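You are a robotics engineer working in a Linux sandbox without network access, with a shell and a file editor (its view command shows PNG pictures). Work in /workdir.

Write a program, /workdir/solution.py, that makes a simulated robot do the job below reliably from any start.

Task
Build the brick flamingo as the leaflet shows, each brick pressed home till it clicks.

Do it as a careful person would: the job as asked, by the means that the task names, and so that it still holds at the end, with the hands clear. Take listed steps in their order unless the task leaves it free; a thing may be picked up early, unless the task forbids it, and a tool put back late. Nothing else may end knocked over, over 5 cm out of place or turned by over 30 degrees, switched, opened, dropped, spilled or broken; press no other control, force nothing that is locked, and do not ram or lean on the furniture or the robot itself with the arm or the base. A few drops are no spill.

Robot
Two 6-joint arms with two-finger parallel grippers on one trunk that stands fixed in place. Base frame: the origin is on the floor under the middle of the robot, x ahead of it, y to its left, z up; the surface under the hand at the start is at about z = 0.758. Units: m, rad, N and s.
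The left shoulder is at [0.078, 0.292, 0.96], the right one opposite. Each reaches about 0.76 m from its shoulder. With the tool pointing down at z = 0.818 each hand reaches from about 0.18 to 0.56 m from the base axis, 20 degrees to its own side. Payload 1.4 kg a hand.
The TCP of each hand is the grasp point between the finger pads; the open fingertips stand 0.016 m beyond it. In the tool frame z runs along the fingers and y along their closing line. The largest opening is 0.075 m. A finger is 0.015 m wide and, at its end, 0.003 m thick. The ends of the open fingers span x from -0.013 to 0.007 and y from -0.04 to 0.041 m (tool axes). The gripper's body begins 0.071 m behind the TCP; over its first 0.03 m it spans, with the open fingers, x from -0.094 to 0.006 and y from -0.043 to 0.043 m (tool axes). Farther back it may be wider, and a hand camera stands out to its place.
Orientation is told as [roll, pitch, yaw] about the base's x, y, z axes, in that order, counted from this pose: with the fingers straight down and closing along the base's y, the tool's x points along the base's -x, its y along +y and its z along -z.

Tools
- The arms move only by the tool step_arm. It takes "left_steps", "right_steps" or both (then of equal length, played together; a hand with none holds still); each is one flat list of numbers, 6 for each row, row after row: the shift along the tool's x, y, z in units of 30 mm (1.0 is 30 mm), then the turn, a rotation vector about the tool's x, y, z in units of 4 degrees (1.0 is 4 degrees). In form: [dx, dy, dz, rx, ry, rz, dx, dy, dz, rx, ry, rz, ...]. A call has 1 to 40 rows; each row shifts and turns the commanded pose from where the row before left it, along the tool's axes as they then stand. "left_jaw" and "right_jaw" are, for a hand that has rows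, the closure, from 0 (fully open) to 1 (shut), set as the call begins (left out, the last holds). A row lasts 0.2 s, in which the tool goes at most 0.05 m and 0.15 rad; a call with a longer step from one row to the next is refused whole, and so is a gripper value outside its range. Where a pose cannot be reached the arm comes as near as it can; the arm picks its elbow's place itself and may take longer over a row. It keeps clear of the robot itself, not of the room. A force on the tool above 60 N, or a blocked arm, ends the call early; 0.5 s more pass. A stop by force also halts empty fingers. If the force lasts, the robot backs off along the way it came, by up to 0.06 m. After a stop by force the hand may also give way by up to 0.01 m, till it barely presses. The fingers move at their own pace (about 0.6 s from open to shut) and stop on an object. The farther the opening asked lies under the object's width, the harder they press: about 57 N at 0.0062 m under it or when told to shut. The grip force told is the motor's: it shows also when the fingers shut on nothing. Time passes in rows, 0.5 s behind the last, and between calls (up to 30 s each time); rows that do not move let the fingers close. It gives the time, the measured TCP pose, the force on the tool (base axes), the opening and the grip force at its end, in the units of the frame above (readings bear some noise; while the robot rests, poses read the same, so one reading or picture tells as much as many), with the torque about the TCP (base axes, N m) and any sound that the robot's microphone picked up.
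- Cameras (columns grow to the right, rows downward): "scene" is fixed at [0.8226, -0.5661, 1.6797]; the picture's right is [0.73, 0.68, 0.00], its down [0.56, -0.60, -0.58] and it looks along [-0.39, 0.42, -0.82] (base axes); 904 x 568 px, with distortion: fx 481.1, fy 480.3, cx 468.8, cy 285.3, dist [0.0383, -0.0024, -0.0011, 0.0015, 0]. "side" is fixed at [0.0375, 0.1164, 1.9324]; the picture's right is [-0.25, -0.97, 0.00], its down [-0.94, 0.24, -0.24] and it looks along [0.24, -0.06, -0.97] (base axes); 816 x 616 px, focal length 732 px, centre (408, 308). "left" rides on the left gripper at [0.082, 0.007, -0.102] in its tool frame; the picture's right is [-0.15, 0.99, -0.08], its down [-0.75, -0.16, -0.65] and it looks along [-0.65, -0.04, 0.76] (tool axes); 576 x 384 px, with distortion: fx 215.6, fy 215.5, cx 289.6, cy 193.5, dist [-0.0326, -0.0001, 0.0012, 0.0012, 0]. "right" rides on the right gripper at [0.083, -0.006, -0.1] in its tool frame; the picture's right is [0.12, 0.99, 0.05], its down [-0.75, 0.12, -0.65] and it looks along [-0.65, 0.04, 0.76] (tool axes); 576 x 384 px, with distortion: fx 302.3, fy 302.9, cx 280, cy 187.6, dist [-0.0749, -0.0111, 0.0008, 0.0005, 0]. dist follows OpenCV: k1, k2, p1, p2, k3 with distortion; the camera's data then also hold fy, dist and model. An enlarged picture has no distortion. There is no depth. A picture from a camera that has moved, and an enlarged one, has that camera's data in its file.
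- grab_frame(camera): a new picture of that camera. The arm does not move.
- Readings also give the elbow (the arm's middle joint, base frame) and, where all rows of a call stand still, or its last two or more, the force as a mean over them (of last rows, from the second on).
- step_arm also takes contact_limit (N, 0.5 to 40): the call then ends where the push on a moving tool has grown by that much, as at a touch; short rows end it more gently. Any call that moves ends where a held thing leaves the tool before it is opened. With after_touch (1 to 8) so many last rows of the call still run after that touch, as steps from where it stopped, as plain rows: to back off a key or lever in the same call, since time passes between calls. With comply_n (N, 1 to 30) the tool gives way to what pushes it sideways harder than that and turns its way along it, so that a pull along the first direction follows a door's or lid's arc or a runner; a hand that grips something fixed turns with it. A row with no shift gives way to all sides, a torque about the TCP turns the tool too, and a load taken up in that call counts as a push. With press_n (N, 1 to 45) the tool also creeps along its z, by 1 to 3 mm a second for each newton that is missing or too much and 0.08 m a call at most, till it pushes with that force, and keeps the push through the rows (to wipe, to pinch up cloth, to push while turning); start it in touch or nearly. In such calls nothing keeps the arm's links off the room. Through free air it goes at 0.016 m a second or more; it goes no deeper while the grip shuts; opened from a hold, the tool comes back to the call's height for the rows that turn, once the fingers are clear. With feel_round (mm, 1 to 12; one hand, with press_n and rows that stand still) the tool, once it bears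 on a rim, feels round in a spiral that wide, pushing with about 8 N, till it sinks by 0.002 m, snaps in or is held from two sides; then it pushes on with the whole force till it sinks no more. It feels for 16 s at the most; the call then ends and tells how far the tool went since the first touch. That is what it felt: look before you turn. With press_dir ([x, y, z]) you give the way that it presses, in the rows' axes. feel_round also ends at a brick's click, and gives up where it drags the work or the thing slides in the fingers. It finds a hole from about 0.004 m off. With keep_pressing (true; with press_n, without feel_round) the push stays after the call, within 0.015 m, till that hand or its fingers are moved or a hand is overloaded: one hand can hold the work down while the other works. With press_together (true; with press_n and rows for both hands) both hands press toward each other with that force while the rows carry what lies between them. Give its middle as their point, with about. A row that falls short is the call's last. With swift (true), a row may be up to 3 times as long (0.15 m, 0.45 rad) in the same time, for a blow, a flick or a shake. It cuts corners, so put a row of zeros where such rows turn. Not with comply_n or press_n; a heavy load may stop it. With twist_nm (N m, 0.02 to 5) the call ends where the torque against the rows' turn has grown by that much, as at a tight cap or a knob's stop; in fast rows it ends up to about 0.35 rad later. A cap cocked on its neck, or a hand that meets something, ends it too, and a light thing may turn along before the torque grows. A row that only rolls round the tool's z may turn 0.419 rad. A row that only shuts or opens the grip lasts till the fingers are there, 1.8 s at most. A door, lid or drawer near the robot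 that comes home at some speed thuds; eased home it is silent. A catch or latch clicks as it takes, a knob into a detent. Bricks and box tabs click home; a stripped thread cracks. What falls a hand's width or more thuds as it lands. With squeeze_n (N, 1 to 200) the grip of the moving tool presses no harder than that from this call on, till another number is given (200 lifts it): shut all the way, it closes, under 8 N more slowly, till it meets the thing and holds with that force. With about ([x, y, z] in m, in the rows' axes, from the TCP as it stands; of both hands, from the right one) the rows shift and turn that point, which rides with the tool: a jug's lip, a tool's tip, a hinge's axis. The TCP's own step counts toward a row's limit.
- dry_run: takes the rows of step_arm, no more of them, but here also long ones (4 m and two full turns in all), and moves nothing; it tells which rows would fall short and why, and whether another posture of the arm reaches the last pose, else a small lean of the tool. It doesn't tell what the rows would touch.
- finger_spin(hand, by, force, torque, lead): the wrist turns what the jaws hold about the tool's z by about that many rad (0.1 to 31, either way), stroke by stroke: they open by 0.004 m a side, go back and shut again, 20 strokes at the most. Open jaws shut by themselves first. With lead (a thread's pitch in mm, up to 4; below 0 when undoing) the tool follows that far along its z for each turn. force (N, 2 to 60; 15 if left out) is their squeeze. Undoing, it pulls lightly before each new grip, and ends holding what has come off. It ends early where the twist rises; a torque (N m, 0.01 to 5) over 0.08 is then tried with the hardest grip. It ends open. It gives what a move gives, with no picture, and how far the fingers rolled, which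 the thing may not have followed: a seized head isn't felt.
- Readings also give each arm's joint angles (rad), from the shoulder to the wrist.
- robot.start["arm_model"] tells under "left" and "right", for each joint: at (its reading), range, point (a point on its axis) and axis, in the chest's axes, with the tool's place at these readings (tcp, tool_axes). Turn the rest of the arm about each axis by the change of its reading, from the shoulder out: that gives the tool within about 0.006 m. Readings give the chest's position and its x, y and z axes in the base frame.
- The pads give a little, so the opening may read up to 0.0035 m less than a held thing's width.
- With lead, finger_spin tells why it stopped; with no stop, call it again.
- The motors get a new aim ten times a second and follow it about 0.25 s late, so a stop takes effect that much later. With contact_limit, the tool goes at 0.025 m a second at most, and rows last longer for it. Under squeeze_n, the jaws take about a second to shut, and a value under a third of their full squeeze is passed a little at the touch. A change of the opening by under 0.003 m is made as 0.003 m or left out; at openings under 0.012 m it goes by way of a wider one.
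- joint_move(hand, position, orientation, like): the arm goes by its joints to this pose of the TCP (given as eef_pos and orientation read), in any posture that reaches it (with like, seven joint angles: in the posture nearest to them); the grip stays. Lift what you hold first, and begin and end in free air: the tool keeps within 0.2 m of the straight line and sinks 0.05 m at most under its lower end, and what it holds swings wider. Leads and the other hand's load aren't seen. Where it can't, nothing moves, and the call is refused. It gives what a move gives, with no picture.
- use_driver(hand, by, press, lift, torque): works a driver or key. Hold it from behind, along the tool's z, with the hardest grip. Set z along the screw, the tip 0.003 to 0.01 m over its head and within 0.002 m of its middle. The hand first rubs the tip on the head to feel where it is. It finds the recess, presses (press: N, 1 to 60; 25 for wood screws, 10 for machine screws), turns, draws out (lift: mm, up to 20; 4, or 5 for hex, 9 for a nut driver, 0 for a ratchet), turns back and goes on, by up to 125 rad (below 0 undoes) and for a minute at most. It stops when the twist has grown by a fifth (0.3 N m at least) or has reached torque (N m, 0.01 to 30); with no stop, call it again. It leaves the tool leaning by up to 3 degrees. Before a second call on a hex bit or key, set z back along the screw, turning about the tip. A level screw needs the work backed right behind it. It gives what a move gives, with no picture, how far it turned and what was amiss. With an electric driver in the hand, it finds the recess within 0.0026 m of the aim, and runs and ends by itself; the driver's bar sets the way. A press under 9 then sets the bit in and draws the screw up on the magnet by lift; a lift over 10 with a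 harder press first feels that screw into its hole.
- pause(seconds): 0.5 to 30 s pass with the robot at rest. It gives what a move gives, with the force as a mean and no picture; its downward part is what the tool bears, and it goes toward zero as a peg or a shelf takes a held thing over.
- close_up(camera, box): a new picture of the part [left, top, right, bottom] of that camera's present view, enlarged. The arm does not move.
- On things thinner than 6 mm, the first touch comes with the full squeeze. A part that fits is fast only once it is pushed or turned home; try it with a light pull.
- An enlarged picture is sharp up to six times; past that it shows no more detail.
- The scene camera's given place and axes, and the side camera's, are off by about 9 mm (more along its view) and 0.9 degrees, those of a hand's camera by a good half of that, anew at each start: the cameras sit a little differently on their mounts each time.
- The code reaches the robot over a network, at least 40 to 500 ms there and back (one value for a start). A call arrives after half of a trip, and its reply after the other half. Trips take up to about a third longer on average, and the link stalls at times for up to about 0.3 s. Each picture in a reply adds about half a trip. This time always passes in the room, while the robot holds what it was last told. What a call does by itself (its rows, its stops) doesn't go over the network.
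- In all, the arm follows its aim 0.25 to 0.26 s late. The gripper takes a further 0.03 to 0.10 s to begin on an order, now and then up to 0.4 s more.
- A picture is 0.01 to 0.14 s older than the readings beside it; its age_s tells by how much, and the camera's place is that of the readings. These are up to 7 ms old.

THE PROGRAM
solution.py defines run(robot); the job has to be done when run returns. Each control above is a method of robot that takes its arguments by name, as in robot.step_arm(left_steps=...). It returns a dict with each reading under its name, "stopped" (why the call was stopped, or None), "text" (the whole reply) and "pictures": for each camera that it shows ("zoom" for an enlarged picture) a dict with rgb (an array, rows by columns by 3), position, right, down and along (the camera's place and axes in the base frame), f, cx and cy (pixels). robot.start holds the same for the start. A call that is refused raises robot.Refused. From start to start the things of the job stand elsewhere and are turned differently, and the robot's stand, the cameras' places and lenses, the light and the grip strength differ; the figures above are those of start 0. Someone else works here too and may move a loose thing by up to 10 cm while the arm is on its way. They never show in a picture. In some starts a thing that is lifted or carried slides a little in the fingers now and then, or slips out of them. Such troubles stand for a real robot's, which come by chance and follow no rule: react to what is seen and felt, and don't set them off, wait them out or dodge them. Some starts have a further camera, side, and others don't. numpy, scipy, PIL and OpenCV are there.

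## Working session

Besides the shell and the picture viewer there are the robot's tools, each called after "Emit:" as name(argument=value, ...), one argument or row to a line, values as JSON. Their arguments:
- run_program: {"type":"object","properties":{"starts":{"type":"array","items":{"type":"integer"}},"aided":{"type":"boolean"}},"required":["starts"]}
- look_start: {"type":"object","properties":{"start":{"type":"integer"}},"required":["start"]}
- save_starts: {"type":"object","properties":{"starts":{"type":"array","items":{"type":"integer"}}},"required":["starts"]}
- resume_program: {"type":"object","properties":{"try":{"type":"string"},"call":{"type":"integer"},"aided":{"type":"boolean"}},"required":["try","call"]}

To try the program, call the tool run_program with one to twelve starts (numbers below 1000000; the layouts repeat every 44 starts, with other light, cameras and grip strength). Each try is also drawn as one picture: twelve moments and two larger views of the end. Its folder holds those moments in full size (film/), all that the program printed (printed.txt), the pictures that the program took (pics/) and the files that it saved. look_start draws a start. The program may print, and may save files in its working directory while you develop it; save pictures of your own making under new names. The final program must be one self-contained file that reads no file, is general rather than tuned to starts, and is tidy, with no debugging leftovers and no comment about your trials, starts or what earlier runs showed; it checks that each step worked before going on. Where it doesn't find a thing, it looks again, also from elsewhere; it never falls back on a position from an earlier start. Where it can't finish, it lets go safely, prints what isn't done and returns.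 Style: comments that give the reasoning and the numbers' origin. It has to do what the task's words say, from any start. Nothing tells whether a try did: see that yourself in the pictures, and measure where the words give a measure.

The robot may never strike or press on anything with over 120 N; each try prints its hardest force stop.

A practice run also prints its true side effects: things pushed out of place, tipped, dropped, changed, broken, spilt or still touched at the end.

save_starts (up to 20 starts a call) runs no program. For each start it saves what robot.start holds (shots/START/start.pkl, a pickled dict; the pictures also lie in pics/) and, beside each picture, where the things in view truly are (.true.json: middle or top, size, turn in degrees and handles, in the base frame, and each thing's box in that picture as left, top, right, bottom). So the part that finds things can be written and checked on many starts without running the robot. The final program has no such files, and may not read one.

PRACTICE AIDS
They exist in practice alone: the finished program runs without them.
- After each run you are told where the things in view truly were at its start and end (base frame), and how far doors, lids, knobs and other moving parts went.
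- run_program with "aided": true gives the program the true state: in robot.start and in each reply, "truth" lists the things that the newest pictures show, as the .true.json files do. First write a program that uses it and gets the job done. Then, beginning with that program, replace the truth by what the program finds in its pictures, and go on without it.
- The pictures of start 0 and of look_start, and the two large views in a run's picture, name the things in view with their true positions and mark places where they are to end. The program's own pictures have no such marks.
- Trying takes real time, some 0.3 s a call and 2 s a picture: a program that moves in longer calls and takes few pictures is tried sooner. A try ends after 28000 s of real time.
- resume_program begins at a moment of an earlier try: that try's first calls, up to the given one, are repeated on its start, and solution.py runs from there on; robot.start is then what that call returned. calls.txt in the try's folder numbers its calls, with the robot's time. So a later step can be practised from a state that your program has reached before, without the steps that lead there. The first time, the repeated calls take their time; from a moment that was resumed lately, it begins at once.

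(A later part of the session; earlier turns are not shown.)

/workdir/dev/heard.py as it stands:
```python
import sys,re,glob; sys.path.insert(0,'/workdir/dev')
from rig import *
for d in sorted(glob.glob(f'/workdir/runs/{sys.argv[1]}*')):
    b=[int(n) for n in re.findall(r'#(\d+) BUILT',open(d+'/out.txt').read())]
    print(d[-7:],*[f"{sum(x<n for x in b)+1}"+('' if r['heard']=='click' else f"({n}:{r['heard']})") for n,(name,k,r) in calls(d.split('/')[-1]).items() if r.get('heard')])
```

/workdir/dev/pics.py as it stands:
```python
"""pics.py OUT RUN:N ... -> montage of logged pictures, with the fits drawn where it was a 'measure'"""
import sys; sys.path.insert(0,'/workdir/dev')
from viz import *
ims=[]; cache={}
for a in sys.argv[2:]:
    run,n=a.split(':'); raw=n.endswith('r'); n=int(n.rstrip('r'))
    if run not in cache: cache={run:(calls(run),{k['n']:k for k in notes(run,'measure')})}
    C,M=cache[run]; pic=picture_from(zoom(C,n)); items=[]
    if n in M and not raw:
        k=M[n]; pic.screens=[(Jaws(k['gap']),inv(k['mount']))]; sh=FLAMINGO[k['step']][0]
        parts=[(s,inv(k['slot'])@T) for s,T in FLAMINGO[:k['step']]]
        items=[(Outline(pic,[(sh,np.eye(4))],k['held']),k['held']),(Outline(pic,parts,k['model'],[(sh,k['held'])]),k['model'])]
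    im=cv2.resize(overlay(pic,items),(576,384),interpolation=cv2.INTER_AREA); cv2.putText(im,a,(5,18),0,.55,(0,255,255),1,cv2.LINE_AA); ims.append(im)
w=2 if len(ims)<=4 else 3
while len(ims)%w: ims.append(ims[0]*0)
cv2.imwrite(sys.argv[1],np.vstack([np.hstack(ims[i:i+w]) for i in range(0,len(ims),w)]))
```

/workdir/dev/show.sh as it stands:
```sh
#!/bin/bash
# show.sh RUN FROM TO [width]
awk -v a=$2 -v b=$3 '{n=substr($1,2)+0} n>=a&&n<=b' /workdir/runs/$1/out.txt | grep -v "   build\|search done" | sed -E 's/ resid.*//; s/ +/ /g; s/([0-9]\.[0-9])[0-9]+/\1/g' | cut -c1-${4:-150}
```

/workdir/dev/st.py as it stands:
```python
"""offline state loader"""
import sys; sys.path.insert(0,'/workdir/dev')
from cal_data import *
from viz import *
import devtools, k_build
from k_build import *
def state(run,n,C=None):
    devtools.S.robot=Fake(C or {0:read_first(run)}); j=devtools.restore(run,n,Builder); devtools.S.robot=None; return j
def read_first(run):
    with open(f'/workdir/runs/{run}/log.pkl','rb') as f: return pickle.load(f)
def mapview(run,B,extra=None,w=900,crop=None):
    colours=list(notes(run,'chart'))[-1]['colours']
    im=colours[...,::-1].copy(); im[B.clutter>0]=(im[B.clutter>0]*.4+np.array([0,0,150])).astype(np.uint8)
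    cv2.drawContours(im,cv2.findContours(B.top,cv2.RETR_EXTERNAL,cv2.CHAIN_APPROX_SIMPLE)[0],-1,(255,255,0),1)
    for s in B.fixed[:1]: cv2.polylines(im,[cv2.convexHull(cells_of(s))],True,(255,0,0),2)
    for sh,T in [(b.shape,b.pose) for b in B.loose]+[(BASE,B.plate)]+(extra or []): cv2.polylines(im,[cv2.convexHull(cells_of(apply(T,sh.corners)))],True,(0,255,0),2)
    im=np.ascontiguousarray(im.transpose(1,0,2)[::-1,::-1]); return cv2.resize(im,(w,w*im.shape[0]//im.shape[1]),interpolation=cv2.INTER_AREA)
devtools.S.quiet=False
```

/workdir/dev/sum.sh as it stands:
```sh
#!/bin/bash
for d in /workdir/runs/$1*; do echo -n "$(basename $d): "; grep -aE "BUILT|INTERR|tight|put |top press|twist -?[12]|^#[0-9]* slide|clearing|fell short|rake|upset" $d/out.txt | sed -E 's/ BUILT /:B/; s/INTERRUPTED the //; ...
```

Emit:
run_program(
  starts=[130,174,218,262,253,297,332,287],
)

```text
start 130: the program ran to its end; ended at 1568 s after 881 calls; force stops 0; side effects: none; picture: runs/054_start130/film.png
truly, at the start (base frame, m): light blue base plate middle [0.491, 0.002, 0.764], turned -112.0 degrees; light green two-by-two building plate middle [0.565, 0.254, 0.769], turned -130.0 degrees; orange round brick middle [0.459, 0.43, 0.771], turned 99.0 degrees; orange round brick middle [0.616, 0.048, 0.771], turned -38.0 degrees; orange round brick middle [0.591, 0.182, 0.776], turned -127.0 degrees; orange round brick middle [0.358, 0.022, 0.771], turned 96.0 degrees; pink two-by-six brick middle [0.712, 0.338, 0.771], turned -103.0 degrees; pink two-by-four brick middle [0.745, -0.373, 0.771], turned -51.0 degrees; white two-by-two sloped brick middle [0.399, 0.256, 0.771], turned -33.0 degrees; pink round brick middle [0.418, -0.304, 0.776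], turned -153.0 degrees; red two-by-two sloped brick middle [0.519, -0.391, 0.776], turned 32.0 degrees; pink round brick middle [0.308, -0.261, 0.771], turned 88.0 degrees; pink two-by-three brick middle [0.343, -0.18, 0.771], turned -68.0 degrees; white one-by-two brick middle [0.444, -0.144, 0.771], turned 67.0 degrees; black two-by-two sloped brick middle [0.493, 0.19, 0.776], turned -41.0 degrees; pink two-by-two building plate middle [0.322, -0.56, 0.764], turned 16.0 degrees
truly, at the end (base frame, m): light blue base plate middle [0.45, 0.021, 0.764], turned -111.0 degrees; light green two-by-two building plate middle [0.457, -0.05, 0.771], turned -111.0 degrees; orange round brick middle [0.444, 0.006, 0.796], turned 69.0 degrees; orange round brick middle [0.461, 0.051, 0.796], turned -111.0 degrees; orange round brick middle [0.461, 0.051, 0.777], turned 69.0 degrees; orange round brick middle [0.444, 0.006, 0.777], turned -21.0 degrees; pink two-by-six brick middle [0.45, 0.021, 0.816], turned 69.0 degrees; pink two-by-four brick middle [0.456, 0.036, 0.835], turned 69.0 degrees; white two-by-two sloped brick middle [0.438, -0.009, 0.835], turned -111.0 degrees; pink round brick middle [0.461, 0.051, 0.873], turned 69.0 degrees; red two-by-two sloped brick middle [0.45, 0.021, 0.854], turned -111.0 degrees; pink round brick middle [0.461, 0.051, 0.854], turned 69.0 degrees; pink two-by-three brick middle [0.464, 0.058, 0.892], turned -111.0 degrees; white one-by-two brick middle [0.459, 0.043, 0.912], turned 158.0 degrees; black two-by-two sloped brick middle [0.467, 0.066, 0.912], turned 69.0 degrees; pink two-by-two building plate middle [0.462, 0.051, 0.924], turned 69.0 degrees

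start 174: the program ran to its end; ended at 1755 s after 1073 calls; force stops 0; side effects: none; picture: runs/054_start174/film.png
truly, at the start (base frame, m): light blue base plate middle [0.491, 0.002, 0.764], turned -112.0 degrees; light green two-by-two building plate middle [0.565, 0.254, 0.769], turned -130.0 degrees; orange round brick middle [0.459, 0.43, 0.771], turned 99.0 degrees; orange round brick middle [0.616, 0.048, 0.771], turned -38.0 degrees; orange round brick middle [0.591, 0.182, 0.776], turned -127.0 degrees; orange round brick middle [0.358, 0.022, 0.771], turned 96.0 degrees; pink two-by-six brick middle [0.712, 0.338, 0.771], turned -103.0 degrees; pink two-by-four brick middle [0.745, -0.373, 0.771], turned -51.0 degrees; white two-by-two sloped brick middle [0.399, 0.256, 0.771], turned -33.0 degrees; pink round brick middle [0.418, -0.304, 0.776], turned -153.0 degrees; red two-by-two sloped brick middle [0.519, -0.391, 0.776], turned 32.0 degrees; pink round brick middle [0.308, -0.261, 0.771], turned 88.0 degrees; pink two-by-three brick middle [0.343, -0.18, 0.771], turned -68.0 degrees; white one-by-two brick middle [0.444, -0.144, 0.771], turned 67.0 degrees; black two-by-two sloped brick middle [0.493, 0.19, 0.776], turned -41.0 degrees; pink two-by-two building plate middle [0.322, -0.56, 0.764], turned 16.0 degrees
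truly, at the end (base frame, m): light blue base plate middle [0.448, 0.039, 0.764], turned -114.0 degrees; light green two-by-two building plate middle [0.452, -0.032, 0.771], turned -114.0 degrees; orange round brick middle [0.442, 0.024, 0.796], turned -114.0 degrees; orange round brick middle [0.461, 0.068, 0.796], turned -114.0 degrees; orange round brick middle [0.461, 0.068, 0.777], turned 66.0 degrees; orange round brick middle [0.442, 0.024, 0.777], turned -24.0 degrees; pink two-by-six brick middle [0.448, 0.039, 0.816], turned 66.0 degrees; pink two-by-four brick middle [0.454, 0.054, 0.835], turned -113.0 degrees; white two-by-two sloped brick middle [0.435, 0.01, 0.835], turned -114.0 degrees; pink round brick middle [0.461, 0.069, 0.873], turned 66.0 degrees; red two-by-two sloped brick middle [0.448, 0.039, 0.854], turned -113.0 degrees; pink round brick middle [0.461, 0.069, 0.854], turned -114.0 degrees; pink two-by-three brick middle [0.464, 0.076, 0.892], turned -114.0 degrees; white one-by-two brick middle [0.457, 0.061, 0.912], turned 156.0 degrees; black two-by-two sloped brick middle [0.467, 0.083, 0.912], turned 67.0 degrees; pink two-by-two building plate middle [0.46, 0.069, 0.924], turned -24.0 degrees

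start 218: the program ran to its end; ended at 1739 s after 938 calls; force stops 0; side effects: none; picture: runs/054_start218/film.png
truly, at the start (base frame, m): light blue base plate middle [0.491, 0.003, 0.764], turned -112.0 degrees; light green two-by-two building plate middle [0.565, 0.255, 0.769], turned -130.0 degrees; orange round brick middle [0.459, 0.43, 0.771], turned 99.0 degrees; orange round brick middle [0.616, 0.048, 0.771], turned -38.0 degrees; orange round brick middle [0.591, 0.182, 0.776], turned -127.0 degrees; orange round brick middle [0.358, 0.022, 0.771], turned 96.0 degrees; pink two-by-six brick middle [0.712, 0.338, 0.771], turned -103.0 degrees; pink two-by-four brick middle [0.746, -0.373, 0.771], turned -51.0 degrees; white two-by-two sloped brick middle [0.399, 0.256, 0.771], turned -33.0 degrees; pink round brick middle [0.418, -0.304, 0.776], turned -153.0 degrees; red two-by-two sloped brick middle [0.519, -0.39, 0.776], turned 32.0 degrees; pink round brick middle [0.308, -0.261, 0.771], turned 88.0 degrees; pink two-by-three brick middle [0.343, -0.18, 0.771], turned -68.0 degrees; white one-by-two brick middle [0.444, -0.144, 0.771], turned 67.0 degrees; black two-by-two sloped brick middle [0.493, 0.19, 0.776], turned -41.0 degrees; pink two-by-two building plate middle [0.322, -0.56, 0.764], turned 16.0 degrees
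truly, at the end (base frame, m): light blue base plate middle [0.469, 0.02, 0.764], turned -115.0 degrees; light green two-by-two building plate middle [0.471, -0.052, 0.771], turned 155.0 degrees; orange round brick middle [0.462, 0.005, 0.796], turned -115.0 degrees; orange round brick middle [0.482, 0.049, 0.796], turned -25.0 degrees; orange round brick middle [0.482, 0.049, 0.777], turned 65.0 degrees; orange round brick middle [0.462, 0.005, 0.777], turned -25.0 degrees; pink two-by-six brick middle [0.469, 0.02, 0.816], turned 65.0 degrees; pink two-by-four brick middle [0.475, 0.035, 0.835], turned -115.0 degrees; white two-by-two sloped brick middle [0.455, -0.009, 0.835], turned -115.0 degrees; pink round brick middle [0.482, 0.049, 0.873], turned 65.0 degrees; red two-by-two sloped brick middle [0.469, 0.02, 0.854], turned -115.0 degrees; pink round brick middle [0.482, 0.049, 0.854], turned -114.0 degrees; pink two-by-three brick middle [0.485, 0.056, 0.892], turned 65.0 degrees; white one-by-two brick middle [0.478, 0.042, 0.912], turned 155.0 degrees; black two-by-two sloped brick middle [0.488, 0.064, 0.912], turned 65.0 degrees; pink two-by-two building plate middle [0.481, 0.049, 0.924], turned -25.0 degrees

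start 262: the program ran to its end; ended at 1502 s after 862 calls; force stops 0; side effects: none; picture: runs/054_start262/film.png
truly, at the start (base frame, m): light blue base plate middle [0.491, 0.002, 0.764], turned -112.0 degrees; light green two-by-two building plate middle [0.565, 0.254, 0.769], turned -130.0 degrees; orange round brick middle [0.459, 0.43, 0.771], turned 99.0 degrees; orange round brick middle [0.616, 0.048, 0.771], turned -38.0 degrees; orange round brick middle [0.591, 0.182, 0.776], turned -127.0 degrees; orange round brick middle [0.358, 0.022, 0.771], turned 96.0 degrees; pink two-by-six brick middle [0.712, 0.338, 0.771], turned -103.0 degrees; pink two-by-four brick middle [0.745, -0.373, 0.771], turned -51.0 degrees; white two-by-two sloped brick middle [0.399, 0.256, 0.771], turned -33.0 degrees; pink round brick middle [0.418, -0.304, 0.776], turned -153.0 degrees; red two-by-two sloped brick middle [0.519, -0.391, 0.776], turned 32.0 degrees; pink round brick middle [0.308, -0.261, 0.771], turned 88.0 degrees; pink two-by-three brick middle [0.343, -0.18, 0.771], turned -68.0 degrees; white one-by-two brick middle [0.444, -0.144, 0.771], turned 67.0 degrees; black two-by-two sloped brick middle [0.493, 0.19, 0.776], turned -41.0 degrees; pink two-by-two building plate middle [0.322, -0.56, 0.764], turned 16.0 degrees
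truly, at the end (base frame, m): light blue base plate middle [0.448, 0.042, 0.764], turned -110.0 degrees; light green two-by-two building plate middle [0.456, -0.029, 0.771], turned -110.0 degrees; orange round brick middle [0.443, 0.027, 0.796], turned -110.0 degrees; orange round brick middle [0.459, 0.072, 0.796], turned -110.0 degrees; orange round brick middle [0.459, 0.072, 0.777], turned 70.0 degrees; orange round brick middle [0.443, 0.027, 0.777], turned -20.0 degrees; pink two-by-six brick middle [0.448, 0.042, 0.816], turned 70.0 degrees; pink two-by-four brick middle [0.454, 0.057, 0.835], turned 70.0 degrees; white two-by-two sloped brick middle [0.438, 0.012, 0.835], turned -110.0 degrees; pink round brick middle [0.46, 0.071, 0.873], turned 70.0 degrees; red two-by-two sloped brick middle [0.449, 0.042, 0.854], turned -110.0 degrees; pink round brick middle [0.46, 0.072, 0.854], turned -110.0 degrees; pink two-by-three brick middle [0.463, 0.079, 0.893], turned -110.0 degrees; white one-by-two brick middle [0.457, 0.063, 0.912], turned 160.0 degrees; black two-by-two sloped brick middle [0.465, 0.086, 0.912], turned 70.0 degrees; pink two-by-two building plate middle [0.46, 0.071, 0.925], turned -20.0 degrees

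start 253: the program ran to its end; ended at 1667 s after 855 calls; force stops 0; side effects: none; picture: runs/054_start253/film.png
truly, at the start (base frame, m): light blue base plate middle [0.513, 0.038, 0.763], turned -71.0 degrees; light green two-by-two building plate middle [0.556, 0.322, 0.768], turned -77.0 degrees; orange round brick middle [0.402, 0.268, 0.769], turned 40.0 degrees; orange round brick middle [0.459, 0.395, 0.774], turned -122.0 degrees; orange round brick middle [0.622, -0.03, 0.769], turned 99.0 degrees; orange round brick middle [0.397, 0.146, 0.769], turned 179.0 degrees; pink two-by-six brick middle [0.716, 0.311, 0.769], turned -58.0 degrees; pink two-by-four brick middle [0.58, -0.195, 0.774], turned 29.0 degrees; white two-by-two sloped brick middle [0.637, 0.363, 0.774], turned -112.0 degrees; pink round brick middle [0.558, 0.494, 0.769], turned 13.0 degrees; red two-by-two sloped brick middle [0.458, -0.292, 0.774], turned -152.0 degrees; pink round brick middle [0.36, -0.22, 0.769], turned 42.0 degrees; pink two-by-three brick middle [0.428, -0.093, 0.769], turned -30.0 degrees; white one-by-two brick middle [0.512, -0.086, 0.769], turned -168.0 degrees; black two-by-two sloped brick middle [0.632, 0.051, 0.769], turned 32.0 degrees; pink two-by-two building plate middle [0.351, -0.309, 0.763], turned -140.0 degrees
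truly, at the end (base frame, m): light blue base plate middle [0.455, 0.049, 0.763], turned -70.0 degrees; light green two-by-two building plate middle [0.507, 0.0, 0.769], turned -70.0 degrees; orange round brick middle [0.444, 0.079, 0.776], turned -70.0 degrees; orange round brick middle [0.461, 0.034, 0.795], turned -70.0 degrees; orange round brick middle [0.444, 0.079, 0.795], turned -160.0 degrees; orange round brick middle [0.461, 0.034, 0.776], turned -160.0 degrees; pink two-by-six brick middle [0.455, 0.049, 0.814], turned -70.0 degrees; pink two-by-four brick middle [0.45, 0.064, 0.833], turned 110.0 degrees; white two-by-two sloped brick middle [0.466, 0.019, 0.833], turned -70.0 degrees; pink round brick middle [0.444, 0.079, 0.852], turned 110.0 degrees; red two-by-two sloped brick middle [0.455, 0.049, 0.853], turned -70.0 degrees; pink round brick middle [0.444, 0.079, 0.872], turned 20.0 degrees; pink two-by-three brick middle [0.441, 0.087, 0.891], turned -70.0 degrees; white one-by-two brick middle [0.447, 0.072, 0.91], turned -160.0 degrees; black two-by-two sloped brick middle [0.439, 0.094, 0.91], turned 110.0 degrees; pink two-by-two building plate middle [0.444, 0.079, 0.923], turned 19.0 degrees

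start 297: the program ran to its end; ended at 1379 s after 846 calls; force stops 0; side effects: none; picture: runs/054_start297/film.png
truly, at the start (base frame, m): light blue base plate middle [0.513, 0.038, 0.763], turned -71.0 degrees; light green two-by-two building plate middle [0.556, 0.322, 0.768], turned -77.0 degrees; orange round brick middle [0.402, 0.268, 0.769], turned 40.0 degrees; orange round brick middle [0.459, 0.395, 0.774], turned -122.0 degrees; orange round brick middle [0.622, -0.03, 0.769], turned 99.0 degrees; orange round brick middle [0.397, 0.147, 0.769], turned 179.0 degrees; pink two-by-six brick middle [0.716, 0.312, 0.769], turned -58.0 degrees; pink two-by-four brick middle [0.58, -0.195, 0.774], turned 29.0 degrees; white two-by-two sloped brick middle [0.637, 0.363, 0.774], turned -112.0 degrees; pink round brick middle [0.557, 0.495, 0.769], turned 13.0 degrees; red two-by-two sloped brick middle [0.458, -0.292, 0.774], turned -152.0 degrees; pink round brick middle [0.36, -0.22, 0.769], turned 42.0 degrees; pink two-by-three brick middle [0.428, -0.093, 0.769], turned -30.0 degrees; white one-by-two brick middle [0.512, -0.086, 0.769], turned -168.0 degrees; black two-by-two sloped brick middle [0.631, 0.051, 0.769], turned 32.0 degrees; pink two-by-two building plate middle [0.351, -0.309, 0.763], turned -140.0 degrees
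truly, at the end (base frame, m): light blue base plate middle [0.455, 0.046, 0.763], turned -72.0 degrees; light green two-by-two building plate middle [0.506, -0.005, 0.769], turned -162.0 degrees; orange round brick middle [0.445, 0.077, 0.776], turned -72.0 degrees; orange round brick middle [0.46, 0.031, 0.795], turned 108.0 degrees; orange round brick middle [0.445, 0.077, 0.795], turned 108.0 degrees; orange round brick middle [0.46, 0.031, 0.776], turned -162.0 degrees; pink two-by-six brick middle [0.455, 0.046, 0.814], turned 108.0 degrees; pink two-by-four brick middle [0.451, 0.062, 0.833], turned 108.0 degrees; white two-by-two sloped brick middle [0.465, 0.016, 0.833], turned -72.0 degrees; pink round brick middle [0.446, 0.077, 0.872], turned 108.0 degrees; red two-by-two sloped brick middle [0.456, 0.046, 0.853], turned -72.0 degrees; pink round brick middle [0.446, 0.077, 0.853], turned -72.0 degrees; pink two-by-three brick middle [0.443, 0.084, 0.891], turned -72.0 degrees; white one-by-two brick middle [0.448, 0.069, 0.91], turned -162.0 degrees; black two-by-two sloped brick middle [0.441, 0.092, 0.91], turned 108.0 degrees; pink two-by-two building plate middle [0.446, 0.077, 0.923], turned 18.0 degrees

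start 332: the program ran to its end; ended at 1232 s after 766 calls; force stops 0; side effects: none; picture: runs/054_start332/film.png
truly, at the start (base frame, m): light blue base plate middle [0.479, -0.102, 0.758], turned -95.0 degrees; light green two-by-two building plate middle [0.514, 0.198, 0.763], turned 134.0 degrees; orange round brick middle [0.569, 0.357, 0.764], turned 82.0 degrees; orange round brick middle [0.371, 0.14, 0.764], turned 71.0 degrees; orange round brick middle [0.369, -0.154, 0.764], turned 171.0 degrees; orange round brick middle [0.371, -0.091, 0.764], turned -90.0 degrees; pink two-by-six brick middle [0.576, 0.183, 0.769], turned -93.0 degrees; pink two-by-four brick middle [0.383, -0.344, 0.769], turned 151.0 degrees; white two-by-two sloped brick middle [0.792, 0.186, 0.764], turned 57.0 degrees; pink round brick middle [0.566, -0.013, 0.764], turned -16.0 degrees; red two-by-two sloped brick middle [0.489, -0.312, 0.769], turned 123.0 degrees; pink round brick middle [0.284, -0.358, 0.764], turned 136.0 degrees; pink two-by-three brick middle [0.255, -0.556, 0.764], turned -101.0 degrees; white one-by-two brick middle [0.429, -0.21, 0.764], turned 172.0 degrees; black two-by-two sloped brick middle [0.364, 0.257, 0.764], turned -58.0 degrees; pink two-by-two building plate middle [0.312, -0.172, 0.758], turned -58.0 degrees
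truly, at the end (base frame, m): light blue base plate middle [0.486, -0.103, 0.758], turned -95.0 degrees; light green two-by-two building plate middle [0.459, -0.037, 0.764], turned 175.0 degrees; orange round brick middle [0.483, -0.135, 0.79], turned -5.0 degrees; orange round brick middle [0.487, -0.087, 0.79], turned -95.0 degrees; orange round brick middle [0.483, -0.135, 0.771], turned 175.0 degrees; orange round brick middle [0.487, -0.087, 0.771], turned 85.0 degrees; pink two-by-six brick middle [0.486, -0.103, 0.809], turned -95.0 degrees; pink two-by-four brick middle [0.484, -0.119, 0.828], turned -95.0 degrees; white two-by-two sloped brick middle [0.488, -0.071, 0.828], turned 85.0 degrees; pink round brick middle [0.483, -0.135, 0.867], turned 175.0 degrees; red two-by-two sloped brick middle [0.486, -0.103, 0.848], turned 85.0 degrees; pink round brick middle [0.483, -0.135, 0.848], turned 85.0 degrees; pink two-by-three brick middle [0.483, -0.143, 0.886], turned -95.0 degrees; white one-by-two brick middle [0.484, -0.127, 0.905], turned 175.0 degrees; black two-by-two sloped brick middle [0.482, -0.151, 0.905], turned -95.0 degrees; pink two-by-two building plate middle [0.484, -0.134, 0.918], turned -95.0 degrees

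start 287: the program ran to its end; ended at 1414 s after 818 calls; force stops 0; side effects: none; picture: runs/054_start287/film.png
truly, at the start (base frame, m): light blue base plate middle [0.473, 0.114, 0.763], turned -97.0 degrees; light green two-by-two building plate middle [0.438, 0.411, 0.768], turned -93.0 degrees; orange round brick middle [0.309, 0.281, 0.77], turned -114.0 degrees; orange round brick middle [0.465, 0.353, 0.775], turned 173.0 degrees; orange round brick middle [0.524, -0.268, 0.775], turned -77.0 degrees; orange round brick middle [0.307, -0.157, 0.77], turned -111.0 degrees; pink two-by-six brick middle [0.625, 0.414, 0.772], turned -105.0 degrees; pink two-by-four brick middle [0.639, -0.231, 0.77], turned 70.0 degrees; white two-by-two sloped brick middle [0.334, 0.11, 0.77], turned 160.0 degrees; pink round brick middle [0.569, 0.244, 0.77], turned -45.0 degrees; red two-by-two sloped brick middle [0.384, -0.271, 0.775], turned -90.0 degrees; pink round brick middle [0.512, -0.028, 0.77], turned 78.0 degrees; pink two-by-three brick middle [0.411, -0.014, 0.77], turned -25.0 degrees; white one-by-two brick middle [0.582, 0.105, 0.77], turned 67.0 degrees; black two-by-two sloped brick middle [0.567, 0.014, 0.77], turned 2.0 degrees; pink two-by-two building plate middle [0.512, -0.395, 0.763], turned 20.0 degrees
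truly, at the end (base frame, m): light blue base plate middle [0.475, 0.108, 0.763], turned -97.0 degrees; light green two-by-two building plate middle [0.499, 0.041, 0.77], turned -97.0 degrees; orange round brick middle [0.473, 0.092, 0.776], turned -7.0 degrees; orange round brick middle [0.479, 0.14, 0.776], turned -7.0 degrees; orange round brick middle [0.479, 0.14, 0.795], turned 173.0 degrees; orange round brick middle [0.473, 0.092, 0.795], turned 82.0 degrees; pink two-by-six brick middle [0.475, 0.108, 0.814], turned 82.0 degrees; pink two-by-four brick middle [0.477, 0.124, 0.834], turned 82.0 degrees; white two-by-two sloped brick middle [0.471, 0.076, 0.834], turned -97.0 degrees; pink round brick middle [0.479, 0.14, 0.872], turned -98.0 degrees; red two-by-two sloped brick middle [0.475, 0.108, 0.853], turned -97.0 degrees; pink round brick middle [0.479, 0.14, 0.853], turned -8.0 degrees; pink two-by-three brick middle [0.48, 0.148, 0.891], turned 83.0 degrees; white one-by-two brick middle [0.478, 0.132, 0.91], turned 173.0 degrees; black two-by-two sloped brick middle [0.481, 0.156, 0.91], turned 83.0 degrees; pink two-by-two building plate middle [0.479, 0.14, 0.923], turned 83.0 degrees
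```

```bash
cd /workdir && dev/sum.sh 054 | cut -c1-620; python3 dev/heard.py 054; grep -h "on studs\|pinched" runs/054*/out.txt | sed -E 's/ +/ /g; s/([0-9]\.[0-9])[0-9]+/\1/g' | paste - - | cut -c1-120; grep -c CLINGS runs/054*/out.txt
```

```text
054_start130: 110 slide|195:B1|197 orange round brick lies otherwise than was thought|234:B2|271:B3|298:B4|302 orange round brick is not between the fingers|313 put|350:B5|362 put|409:B6|449:B7|449 twist 28|466 put|477 pink 2x4 brick lies otherwise than was thought|533:B8|548 put|585:B9|596 put|637:B10|669:B11|717:B12|756:B13|804:B14|848:B15|857    top press 26 0|863    top press 26 0|869    top press 26 0|878    top press 26 0
054_start174: 106 slide|175:B1|177 orange round brick lies otherwise than was thought|207:B2|209 orange round brick is no longer there|223 put|263:B3|292:B4|324:B5|337 fingers did not shut on the pink 2x6 brick|339 rake left pink 2x6 brick|371 fingers did not shut on the pink 2x6 brick|373 rake left pink 2x6 brick|405 fingers did not shut on the pink 2x6 brick|407 rake left pink 2x6 brick|437 fingers did not shut on the pink 2x6 brick|439 rake left pink 2x6 brick|474 put|514:B6|580:B7|580 twist 28|597 put|654:B8|688:B9|703 put|745:B10|761 put|800:B11|836:B12|877:B13|892 put|932:B14|945 put|1030:B15|1042    top pr
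054_start218: 124 slide|175:B1|177 orange round brick lies otherwise than was thought|205:B2|249:B3|275:B4|303:B5|319 put|369:B6|399:B7|399 twist 28|414 put|420 rake right pink 2x4 brick|422 pink 2x4 brick lies otherwise than was thought|424 rake right pink 2x4 brick|447 put|532:B8|536 pink round brick lies otherwise than was thought|564:B9|573 put|624:B10|654:B11|692:B12|726:B13|742 put|789:B14|798 put|900:B15|914    top press 26 0|915 top of the red slope is out of reach|928    top press 26 0|935    top press 26 0
054_start253: 104 slide|153:B1|179:B2|208:B3|242:B4|257 put|293:B5|304 fingers did not shut on the pink 2x6 brick|306 twist 15|321 put|383:B6|390 fingers did not shut on the white slope|392 rake left white slope|392    tight path 34|394 white slope lies otherwise than was thought|396 rake left white slope|444:B7|477:B8|510:B9|525 put|536 red slope is no longer there|588:B10|620:B11|654:B12|692:B13|706 put|772:B14|788 put|823:B15|832    top press 26 0|838    top press 26 0|843    top press 26 0|852    top press 26 0
054_start262: 110 slide|175:B1|177 orange round brick lies otherwise than was thought|212:B2|249:B3|276:B4|280 orange round brick is not between the fingers|295 put|338:B5|354 put|391:B6|428:B7|428 twist 28|432 pink 2x4 brick lies otherwise than was thought|434 twist 28|445 fingers did not shut on the pink 2x4 brick|447 rake right pink 2x4 brick|449 pink 2x4 brick is no longer there|451 rake right pink 2x4 brick|479 put|524:B8|528 pink round brick lies otherwise than was thought|559:B9|574 put|644:B10|659 put|697:B11|728:B12|772:B13|806:B14|821 put|860:B15
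054_start287: 111 clearing|120 put|158:B1|189:B2|219:B3|251:B4|265 put|306:B5|306 twist 15|318 put|368:B6|412:B7|416 pink 2x4 brick lies otherwise than was thought|433 put|486:B8|518:B9|535 put|575:B10|607:B11|637:B12|688:B13|702 put|747:B14|758 put|816:B15
054_start297: 106 slide|163:B1|190:B2|227:B3|257:B4|272 put|311:B5|326 put|364:B6|372 fingers did not shut on the white slope|374 rake left white slope|374    tight path 32.8|376 white slope lies otherwise than was thought|378 rake left white slope|409 put|466:B7|504:B8|535:B9|549 put|599:B10|630:B11|664:B12|702:B13|728 put|794:B14|807 put|844:B15
054_start332: 153:B1|185:B2|218:B3|220 orange round brick lies otherwise than was thought|262:B4|266 orange round brick lies otherwise than was thought|279 fingers did not shut on the orange round brick|294 put|339:B5|339 twist 14|343 pink 2x6 brick lies otherwise than was thought|360 put|399:B6|399 rake left white slope|416 twist 14|428 put|468:B7|506:B8|532:B9|566:B10|581 put|614:B11|644:B12|678:B13|694 put|736:B14|764:B15
tart130 1 2 3 4 5 6 7 8 9 10(631:click, pop) 10 11 12 13 14 15
tart174 1 2 3(257:click, pop) 3 4 5 6 7 8 9 10(739:click, pop) 10 11 12 13 14 15
tart218 1(170:click, pop, click) 2 3(243:click, pop) 3 3(247:pop) 4 5(298:click, click) 6 7(392:pop) 7(393:pop) 7(394:click, click, click, pop) 8 8 9 10 11 12 13 14(784:click, pop, click) 15(862:pop) 15(895:click, click)
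tart253 1 2 3 4 5(288:click, pop, click) 6(377:pop) 6(378:click, click) 7 8 9 10 11 12 13 14 15
tart262 1 2 3 4 5 6 7 8 9 10 11 12 13 14 15
tart287 1 2 3 4 5 6 7 8 9 10 11 12 13 14 15
tart297 1 2 3 4 5 6 7 8 9 10 11 12 13 14 15
tart332 1 2 3 4 5 6 7 8 9 10 11 12 13 14 15
#121 on studs [-0.4 0.1 -0.3 -0.1 -0.1 -0.1]	#122 pinched 40.3 [-0.2 0.9 -0.1 -0.2 -0.1 -0.0]
#358 on studs [1.0 0.9 -0.8 -0.0 0.3 -0.1]	#359 pinched 40.3 [0.0 1.5 -0.6 -0.1 0.1 -0.0]
#114 on studs [-1.6 0.1 0.9 -0.0 -0.1 -0.1]	#115 pinched 40.4 [-1.1 0.4 0.8 -0.0 -0.1 -0.1]
#336 on studs [-2.4 1.0 -0.6 -0.2 -0.3 0.1]	#337 pinched 36.8 [-2.4 1.7 -0.8 -0.1 -0.3 0.1]
#370 on studs [-1.3 2.3 0.3 0.0 -0.6 0.0]	#371 pinched 36.8 [-0.0 1.9 -0.1 0.3 -0.2 0.1]
#404 on studs [-2.7 0.9 -1.8 -0.2 -0.0 0.0]	#405 pinched 36.8 [-3.7 1.3 -0.6 -0.4 -0.5 0.2]
#436 on studs [-0.8 1.3 -0.5 -0.0 -0.1 0.1]	#437 pinched 36.8 [3.0 0.0 -0.0 0.1 0.7 0.1]
#470 on studs [-1.3 2.1 -0.2 -0.0 -0.2 -0.0]	#471 pinched 40.4 [-1.8 2.0 -0.4 -0.1 -0.4 -0.0]
#133 on studs [0.0 -0.8 -3.8 0.3 0.0 0.0]	#134 pinched 37 [-0.5 0.0 -3.3 0.0 0.0 -0.0]
#315 on studs [-0.5 -1.4 1.1 -0.0 0.4 0.1]	#316 pinched 40.4 [-1.0 -0.7 1.0 -0.1 0.3 0.2]
#113 on studs [1.3 -0.5 -0.5 0.1 -0.0 -0.2]	#114 pinched 40.3 [1.2 -0.4 -0.7 0.1 -0.0 -0.2]
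#303 on studs [-3.7 0.3 -0.7 0.4 -0.6 -0.2]	#304 pinched 36.6 [-3.8 0.8 -0.7 0.1 -0.7 -0.1]
#120 on studs [-0.4 1.0 0.1 -0.0 -0.2 -0.0]	#121 pinched 40.3 [-0.5 1.2 0.0 -0.1 -0.1 -0.0]
#350 on studs [-0.0 0.0 0.8 0.0 0.0 -0.0]	#351 pinched 40.3 [-1.3 0.7 1.1 -0.1 -0.3 -0.0]
#112 on studs [0.1 -0.0 0.5 0.0 0.0 0.0]	#113 pinched 40.3 [0.2 -1.3 0.5 0.3 0.0 -0.0]
#322 on studs [0.6 1.6 1.4 0.0 0.0 0.4]	#323 pinched 40.3 [0.1 1.8 1.0 -0.0 -0.0 0.3]
runs/054_start130/out.txt:0
runs/054_start174/out.txt:0
runs/054_start218/out.txt:0
runs/054_start253/out.txt:0
runs/054_start262/out.txt:0
runs/054_start287/out.txt:0
runs/054_start297/out.txt:0
runs/054_start332/out.txt:0
```

```bash
cd /workdir && dev/show.sh 054_start174 324 478 140 | grep -v "state\|left brick\|hooked"; dev/show.sh 054_start253 293 310 140; grep " fingers " runs/054_start174/out.txt | head -3
```

```text
#324 left [0.9 -0.8 1.7 -0.2 0.8 0.1]
#324 BUILT 5
#324 plan (16.2)
#324 pick left pink 2x6 brick [712 345 758] lean [44] twist 90 pad [8.0 -8.0 31] [0.1 1.1 -0.6 -1.2 -0.2 -0.2]
#326 again pink 2x6 brick 0.8 True [2.1 0.0 0.4] 1.0 ((pink 2x6 brick 282)) 282
#328 down 0.7 [-0.7 -2.0 0.5] [0.3 3.4 2.1]
#335 settled [-0.7 0.4 -0.5]
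#336 on studs [-2.4 1.0 -0.6 -0.2 -0.3 0.1]
#337 pinched 36.8 [-2.4 1.7 -0.8 -0.1 -0.3 0.1]
#337 INTERRUPTED the fingers did not shut on the pink 2x6 brick
#339 plan (22.6)
#339 rake left pink 2x6 brick [714 343 759] [0.0 -60 0.0] [0.0 1.2 -0.7 -1.0 -0.1 -1.7]
#341 again pink 2x6 brick 0.7 True [3.3 -5.3 -0.2] 0.4 () 236
#343 down 0.8 [-0.3 -0.9 -0.1] [-0.6 3.1 4.0]
#350 settled [-1.0 -0.1 -4.5]
#358 again pink 2x6 brick 0.7 True [-1.1 11 1.6] 1.1 ((pink 2x6 brick 250)) 250
#358 plan (16.5)
#358 pick left pink 2x6 brick [716 288 760] lean [44] twist 90 pad [8.0 8.0 31] [-0.0 1.2 -0.8 -1.1 -0.1 -0.1]
#360 again pink 2x6 brick 0.8 True [2.8 5.1 -0.7] 1.0 () 308
#362 down 0.7 [-3.0 -1.8 -1.2] [3.1 4.0 4.0]
#369 settled [2.4 -0.6 1.4]
#370 on studs [-1.3 2.3 0.3 0.0 -0.6 0.0]
#371 pinched 36.8 [-0.0 1.9 -0.1 0.3 -0.2 0.1]
#371 INTERRUPTED the fingers did not shut on the pink 2x6 brick
#373 plan (26.5)
#373 rake left pink 2x6 brick [715 291 758] [16 58 0.0] [-0.0 1.2 -0.7 -1.0 0.2 2.0]
#375 again pink 2x6 brick 0.8 True [-10 0.8 1.7] 0.6 () 338
#377 down 0.9 [-0.6 -0.0 -1.4] [0.3 2.3 5.2]
#384 settled [-1.3 0.1 -2.8]
#392 again pink 2x6 brick 0.7 True [1.5 -5.5 0.3] 0.4 ((pink 2x6 brick 246)) 246
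#392 plan (20.8)
#392 pick left pink 2x6 brick [721 344 759] lean [52] twist 90 pad [-24 8.0 31] [0.1 1.2 -0.7 -1.4 -0.3 -0.2]
#394 again pink 2x6 brick 0.8 True [1.1 5.6 -0.7] 1.0 () 260
#396 down 0.7 [-1.6 -0.6 -0.4] [-0.2 4.3 3.0]
#403 settled [-1.1 0.7 -1.3]
#404 on studs [-2.7 0.9 -1.8 -0.2 -0.0 0.0]
#405 pinched 36.8 [-3.7 1.3 -0.6 -0.4 -0.5 0.2]
#405 INTERRUPTED the fingers did not shut on the pink 2x6 brick
#407 plan (30)
#407 rake left pink 2x6 brick [721 349 758] [-23 -87 0.0] [0.2 1.4 -0.9 -1.2 -0.6 1.0]
#409 again pink 2x6 brick 0.8 True [0.4 -0.2 0.4] 1.3 ((pink 2x6 brick 313)) 313
#411 down 0.8 [0.0 -3.1 -0.1] [0.1 3.3 3.4]
#416 settled [0.3 0.8 -0.6]
#424 again pink 2x6 brick 0.8 True [1.6 12 1.3] 1.0 ((pink 2x6 brick 332)) 332
#424 plan (17)
#424 pick left pink 2x6 brick [700 271 759] lean [35] twist 90 pad [24 -8.0 31] [-0.0 1.2 -0.8 -1.0 -0.0 -0.1]
#426 again pink 2x6 brick 0.8 True [4.9 5.6 1.9] 1.1 ((pink 2x6 brick 279)) 279
#428 down 0.7 [4.6 -1.1 -2.0] [-4.0 4.3 -6.2]
#435 settled [-1.1 1.1 1.4]
#436 on studs [-0.8 1.3 -0.5 -0.0 -0.1 0.1]
#437 pinched 36.8 [3.0 0.0 -0.0 0.1 0.7 0.1]
#437 INTERRUPTED the fingers did not shut on the pink 2x6 brick
#439 plan (30.4)
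#439 rake left pink 2x6 brick [709 276 759] [-30 -52 0.0] [-0.2 1.4 -0.9 -1.2 0.7 -0.9]
#441 again pink 2x6 brick 0.7 True [7.5 3.5 0.0] 1.0 ((pink 2x6 brick 254)) 254
#443 down 0.7 [-0.1 3.1 0.1] [-2.3 -1.3 -0.1]
#450 settled [-0.7 -0.3 -2.2]
#458 again pink 2x6 brick 0.6 True [4.7 8.0 -0.5] 3.8 ((pink 2x6 brick 256)) 256
#458 plan (18.8)
#458 pick left pink 2x6 brick [692 239 759] lean [35] twist 90 pad [24 -8.0 31] [-0.1 1.1 -0.7 -1.0 -0.0 -0.0]
#460 again pink 2x6 brick 0.8 True [-2.0 0.3 1.1] 0.9 ((pink 2x6 brick 246)) 246
#462 down 0.6 [5.1 -2.3 -3.4] [-5.9 1.6 7.1]
#469 settled [-1.6 -0.0 -1.4]
#470 on studs [-1.3 2.1 -0.2 -0.0 -0.2 -0.0]
#471 pinched 40.4 [-1.8 2.0 -0.4 -0.1 -0.4 -0.0]
#474 hold 0.9 [0.0 -5.4 -0.8 -0.6 0.2 0.3] 40.4
#474 deliver [inf inf] 9.7
#474 put left pink 2x6 brick [582 240 760] -90
#476 hold 0.9 [-0.0 0.2 -0.0 0.0 0.1 0.2] 40.4
#477 landed [-2.7 -1.1 1.2 -0.3 0.3 0.1]
#293 left [0.0 -0.5 0.7 0.1 0.0 0.0]
#293 BUILT 5
#293 -- state, built 5 t 688 cpu 43.1
#293 plan (16.3)
#293 pick left pink 2x6 brick [719 318 757] lean [44] twist 90 pad [-8.0 -8.0 31] [-0.0 1.2 -0.7 -1.1 0.4 0.4]
#295 again pink 2x6 brick 0.8 True [7.4 -3.1 4.2] 1.3 () 319
#297 down 0.8 [-4.7 -1.1 -3.7] [3.9 1.6 9.6]
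#302 settled [-0.9 -2.0 2.2]
#303 on studs [-3.7 0.3 -0.7 0.4 -0.6 -0.2]
#304 pinched 36.6 [-3.8 0.8 -0.7 0.1 -0.7 -0.1]
#304 INTERRUPTED the fingers did not shut on the pink 2x6 brick
#306 -- state, built 5 t 712 cpu 44.4
#306 plan (17.6)
#306 pick left pink 2x6 brick [722 314 758] lean [47] twist 15 pad [-16 0.0 24] [0.1 1.3 -0.9 -0.9 -0.6 -1.1]
#308 again pink 2x6 brick 0.7 False [3.6 -2.5 1.4] 0.7 () 216
#310 down 0.7 [0.8 0.3 1.4] [-0.8 -1.0 4.2]
#3 left fingers 1.13 [1.31 -1.83 4.64 0.04 -0.11 -0.17]
#6 right fingers 1.14 [-3.64 2.68 8.99 -0.14 0.11 0.04]
#337 INTERRUPTED the fingers did not shut on the pink 2x6 brick
```

```bash
cd /workdir && python3 dev/leads.py 054_start174:336 054_start174:370 054_start174:470 054_start253:303 2>&1 | cut -c1-175; sed -n '/^def locate_level/,/^def /p;/^def locate_brick/,/^def /p;/^def locate(/,/^def /p' src/*.py | head -70; python3 dev/pics.py /tmp/m.png 054_start174:328 054_start174:396 054_start174:474 054_start253:297
```

```text
   HEARD click, pop
   HEARD click, pop
054_start174:336
331 1 push  -15.2    5.6  -22.4   10.0    4.3   18.2 | moved   -0.8   -1.5    2.3   -2.4   -1.7    3.0 | lead  -14.5    7.0  -24.6   12.4    6.0   15.1
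332 1 push  -14.5    4.0  -33.4   20.1    6.1    9.0 | moved   -1.9   -0.2  -10.3   20.6    1.8   -1.1 | lead  -12.6    4.2  -23.1   -0.5    4.3   10.0
333 1 push   -8.3    1.2  -12.1  -15.5   -1.4   10.1 | moved    1.0    2.1   -2.2   -0.5   -2.2    0.1 | lead   -9.3   -1.0  -10.0  -15.0    0.8   10.0
334 1 push   -6.0   -6.1   -0.6  -27.6    0.9   10.0 | moved    2.8   -1.9    4.6  -12.5    1.1   -0.3 | lead   -8.8   -4.2   -5.2  -15.1   -0.2   10.3
335 1 push  -10.8   -7.3   -0.8  -15.3   -0.1   10.4 | moved   -1.3   -4.0    6.7    1.3    0.6    0.7 | lead   -9.5   -3.3   -7.5  -16.6   -0.8    9.8
336 7 push   -5.5   75.1    0.6   16.0    8.5    3.1 | moved   -0.5   11.4    4.2  -25.8    2.1   -2.1 | lead   -5.0   63.7   -3.6   41.8    6.4    5.2
   HEARD click, pop
   HEARD click, pop
054_start174:370
365 1 push   -9.4    8.7  -17.6   32.2    0.5   14.3 | moved    0.7   -2.3    4.4   -3.7   -2.8   -0.2 | lead  -10.0   11.0  -22.0   35.9    3.3   14.6
366 1 push  -11.6    7.3  -29.3   48.2    8.1   14.6 | moved   -0.4   -6.7    6.5   10.3    1.3    0.0 | lead  -11.3   14.0  -35.7   37.9    6.8   14.6
367 1 push  -12.5   26.0  -48.0   40.7    6.8   14.7 | moved   -0.4    0.1  -13.8   31.5   -1.8   -0.4 | lead  -12.1   26.0  -34.2    9.3    8.7   15.1
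368 1 push  -13.0   37.8  -24.6  -23.2   10.8   15.1 | moved    0.2    3.3   -8.9    4.3    1.0   -0.7 | lead  -13.1   34.4  -15.7  -27.5    9.8   15.7
369 1 push  -14.2   34.4   -1.3  -61.3   10.9   17.2 | moved   -2.5   -1.8   17.9  -49.5    4.6    7.0 | lead  -11.7   36.2  -19.2  -11.8    6.3   10.2
370 6 push    1.9   82.2   -9.1   37.0   -3.8  -10.5 | moved    6.0   11.1   11.9  -19.5   -9.5   -8.1 | lead   -4.1   71.2  -20.9   56.6    5.7   -2.3
   HEARD click, pop
   HEARD click, pop
054_start174:470
465 1 push  -11.8   21.6   -9.2  -26.1    9.6   15.4 | moved   -1.8    0.1   15.4  -15.6    6.1    1.4 | lead  -10.0   21.5  -24.6  -10.5    3.5   13.9
466 1 push   -7.0   12.9  -18.3   -4.6   -4.7   14.1 | moved    2.4   -1.1    3.2    3.0   -6.3   -2.0 | lead   -9.4   13.9  -21.5   -7.6    1.6   16.0
467 1 push  -11.3    6.7  -18.9   -8.1    8.2   18.6 | moved   -1.4   -0.9   -1.1    6.0    2.4    5.9 | lead   -9.8    7.6  -17.8  -14.1    5.7   12.7
468 1 push   -9.9    1.2  -14.1  -20.6    5.8    4.5 | moved    1.7   -7.9   11.9   -7.9   -1.7   -2.2 | lead  -11.7    9.1  -26.0  -12.7    7.5    6.7
469 1 push  -13.9   20.3  -42.2   -6.2    9.4    0.8 | moved   -2.8   -0.7   -0.1    0.8    1.9   -4.2 | lead  -11.1   21.0  -42.1   -6.9    7.5    5.0
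470 6 push   -5.6   89.9  -23.0   13.4    3.1   16.3 | moved    4.6   10.4    5.8  -26.1   -2.3    1.3 | lead  -10.1   79.5  -28.8   39.5    5.4   15.0
   HEARD click, pop, click
   HEARD pop
   HEARD click, click
054_start253:303
298 1 push  -10.0  -54.4  161.4  -97.1   20.6    2.0 | moved   -5.7   -5.5   76.8  -72.4   13.2    0.2 | lead   -4.3  -48.9   84.6  -24.7    7.4    1.8
299 2 push    0.4  -71.8   85.9   -9.5   -2.8    8.5 | moved    0.9   -7.9   12.3   -0.8   -0.2    1.0 | lead   -0.5  -63.9   73.6   -8.7   -2.5    7.5
300 1 push    3.0  -71.7   60.5    3.7   -9.4    9.5 | moved    2.4   -5.1   -2.9   20.6   -6.0    4.1 | lead    0.6  -66.5   63.4  -16.9   -3.5    5.4
301 1 push   -3.3  -69.0   57.8  -28.6   -3.4   -1.3 | moved   -4.0  -11.7    4.0  -16.4    2.1   -1.7 | lead    0.7  -57.3   53.8  -12.2   -5.5    0.4
302 1 push    4.6  -40.6   46.5   -5.3   -7.4    0.4 | moved    1.4   -0.8    0.5    8.9   -9.0    1.2 | lead    3.2  -39.8   46.0  -14.2    1.6   -0.8
303 6 push    4.9    7.3   93.1  -19.5    2.5   -0.8 | moved    4.7    8.8   19.0  -43.6    2.6   -5.0 | lead    0.1   -1.6   74.1   24.1   -0.1    4.2
def locate(picture, parts, guess, radius, screens=(), trust=None):
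    """Fit a group of bricks that lies within radius of a guessed frame in the room."""
    pose = inv(picture.camera) @ guess
    step = max(2.0, radius * picture.f / pose[2, 3] / 12)
    pose = Outline(picture, parts, pose, screens, most=700).slide(pose, radius, step)[1]
    prior = None if trust is None else (pose, trust)
    rough = Fit(picture, parts, pose, screens, prior, blur=max(3.0, 1.2 * MM * picture.f / pose[2, 3]))
    return Fit(picture, parts, rough.pose, screens, prior, blur=1.5)


def locate_level(picture, parts, guess, radius, screens=()):
def locate_level(picture, parts, guess, radius, screens=()):
    """The same, but held level at first, so that it can't tip till one edge passes for the next."""
    level = locate(picture, parts, guess, radius, screens, belief(10 * MM, np.array([0.1, 0.1, 5]) * DEG))
    return Fit(picture, parts, level.pose, screens, blur=1.5)


def locate_brick(picture, shape, guess, radius):
def locate_brick(picture, shape, guess, radius):
    """One stud off, most edges of a long brick still match; so those places are tried, too."""
    parts, most = [(shape, np.eye(4))], (shape.build[0] - 1) // 2
    fit = max((find(picture, parts, guess, radius) for find in (locate_level, locate)), key=lambda option: option.score)
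    others = [Fit(picture, parts, fit.pose @ shift(studs * PITCH)) for studs in range(-most, most + 1) if studs]
    return max([fit] + [other for other in others if other.score > fit.score], key=lambda option: option.evidence)


def best_fit(fits, enough):
```

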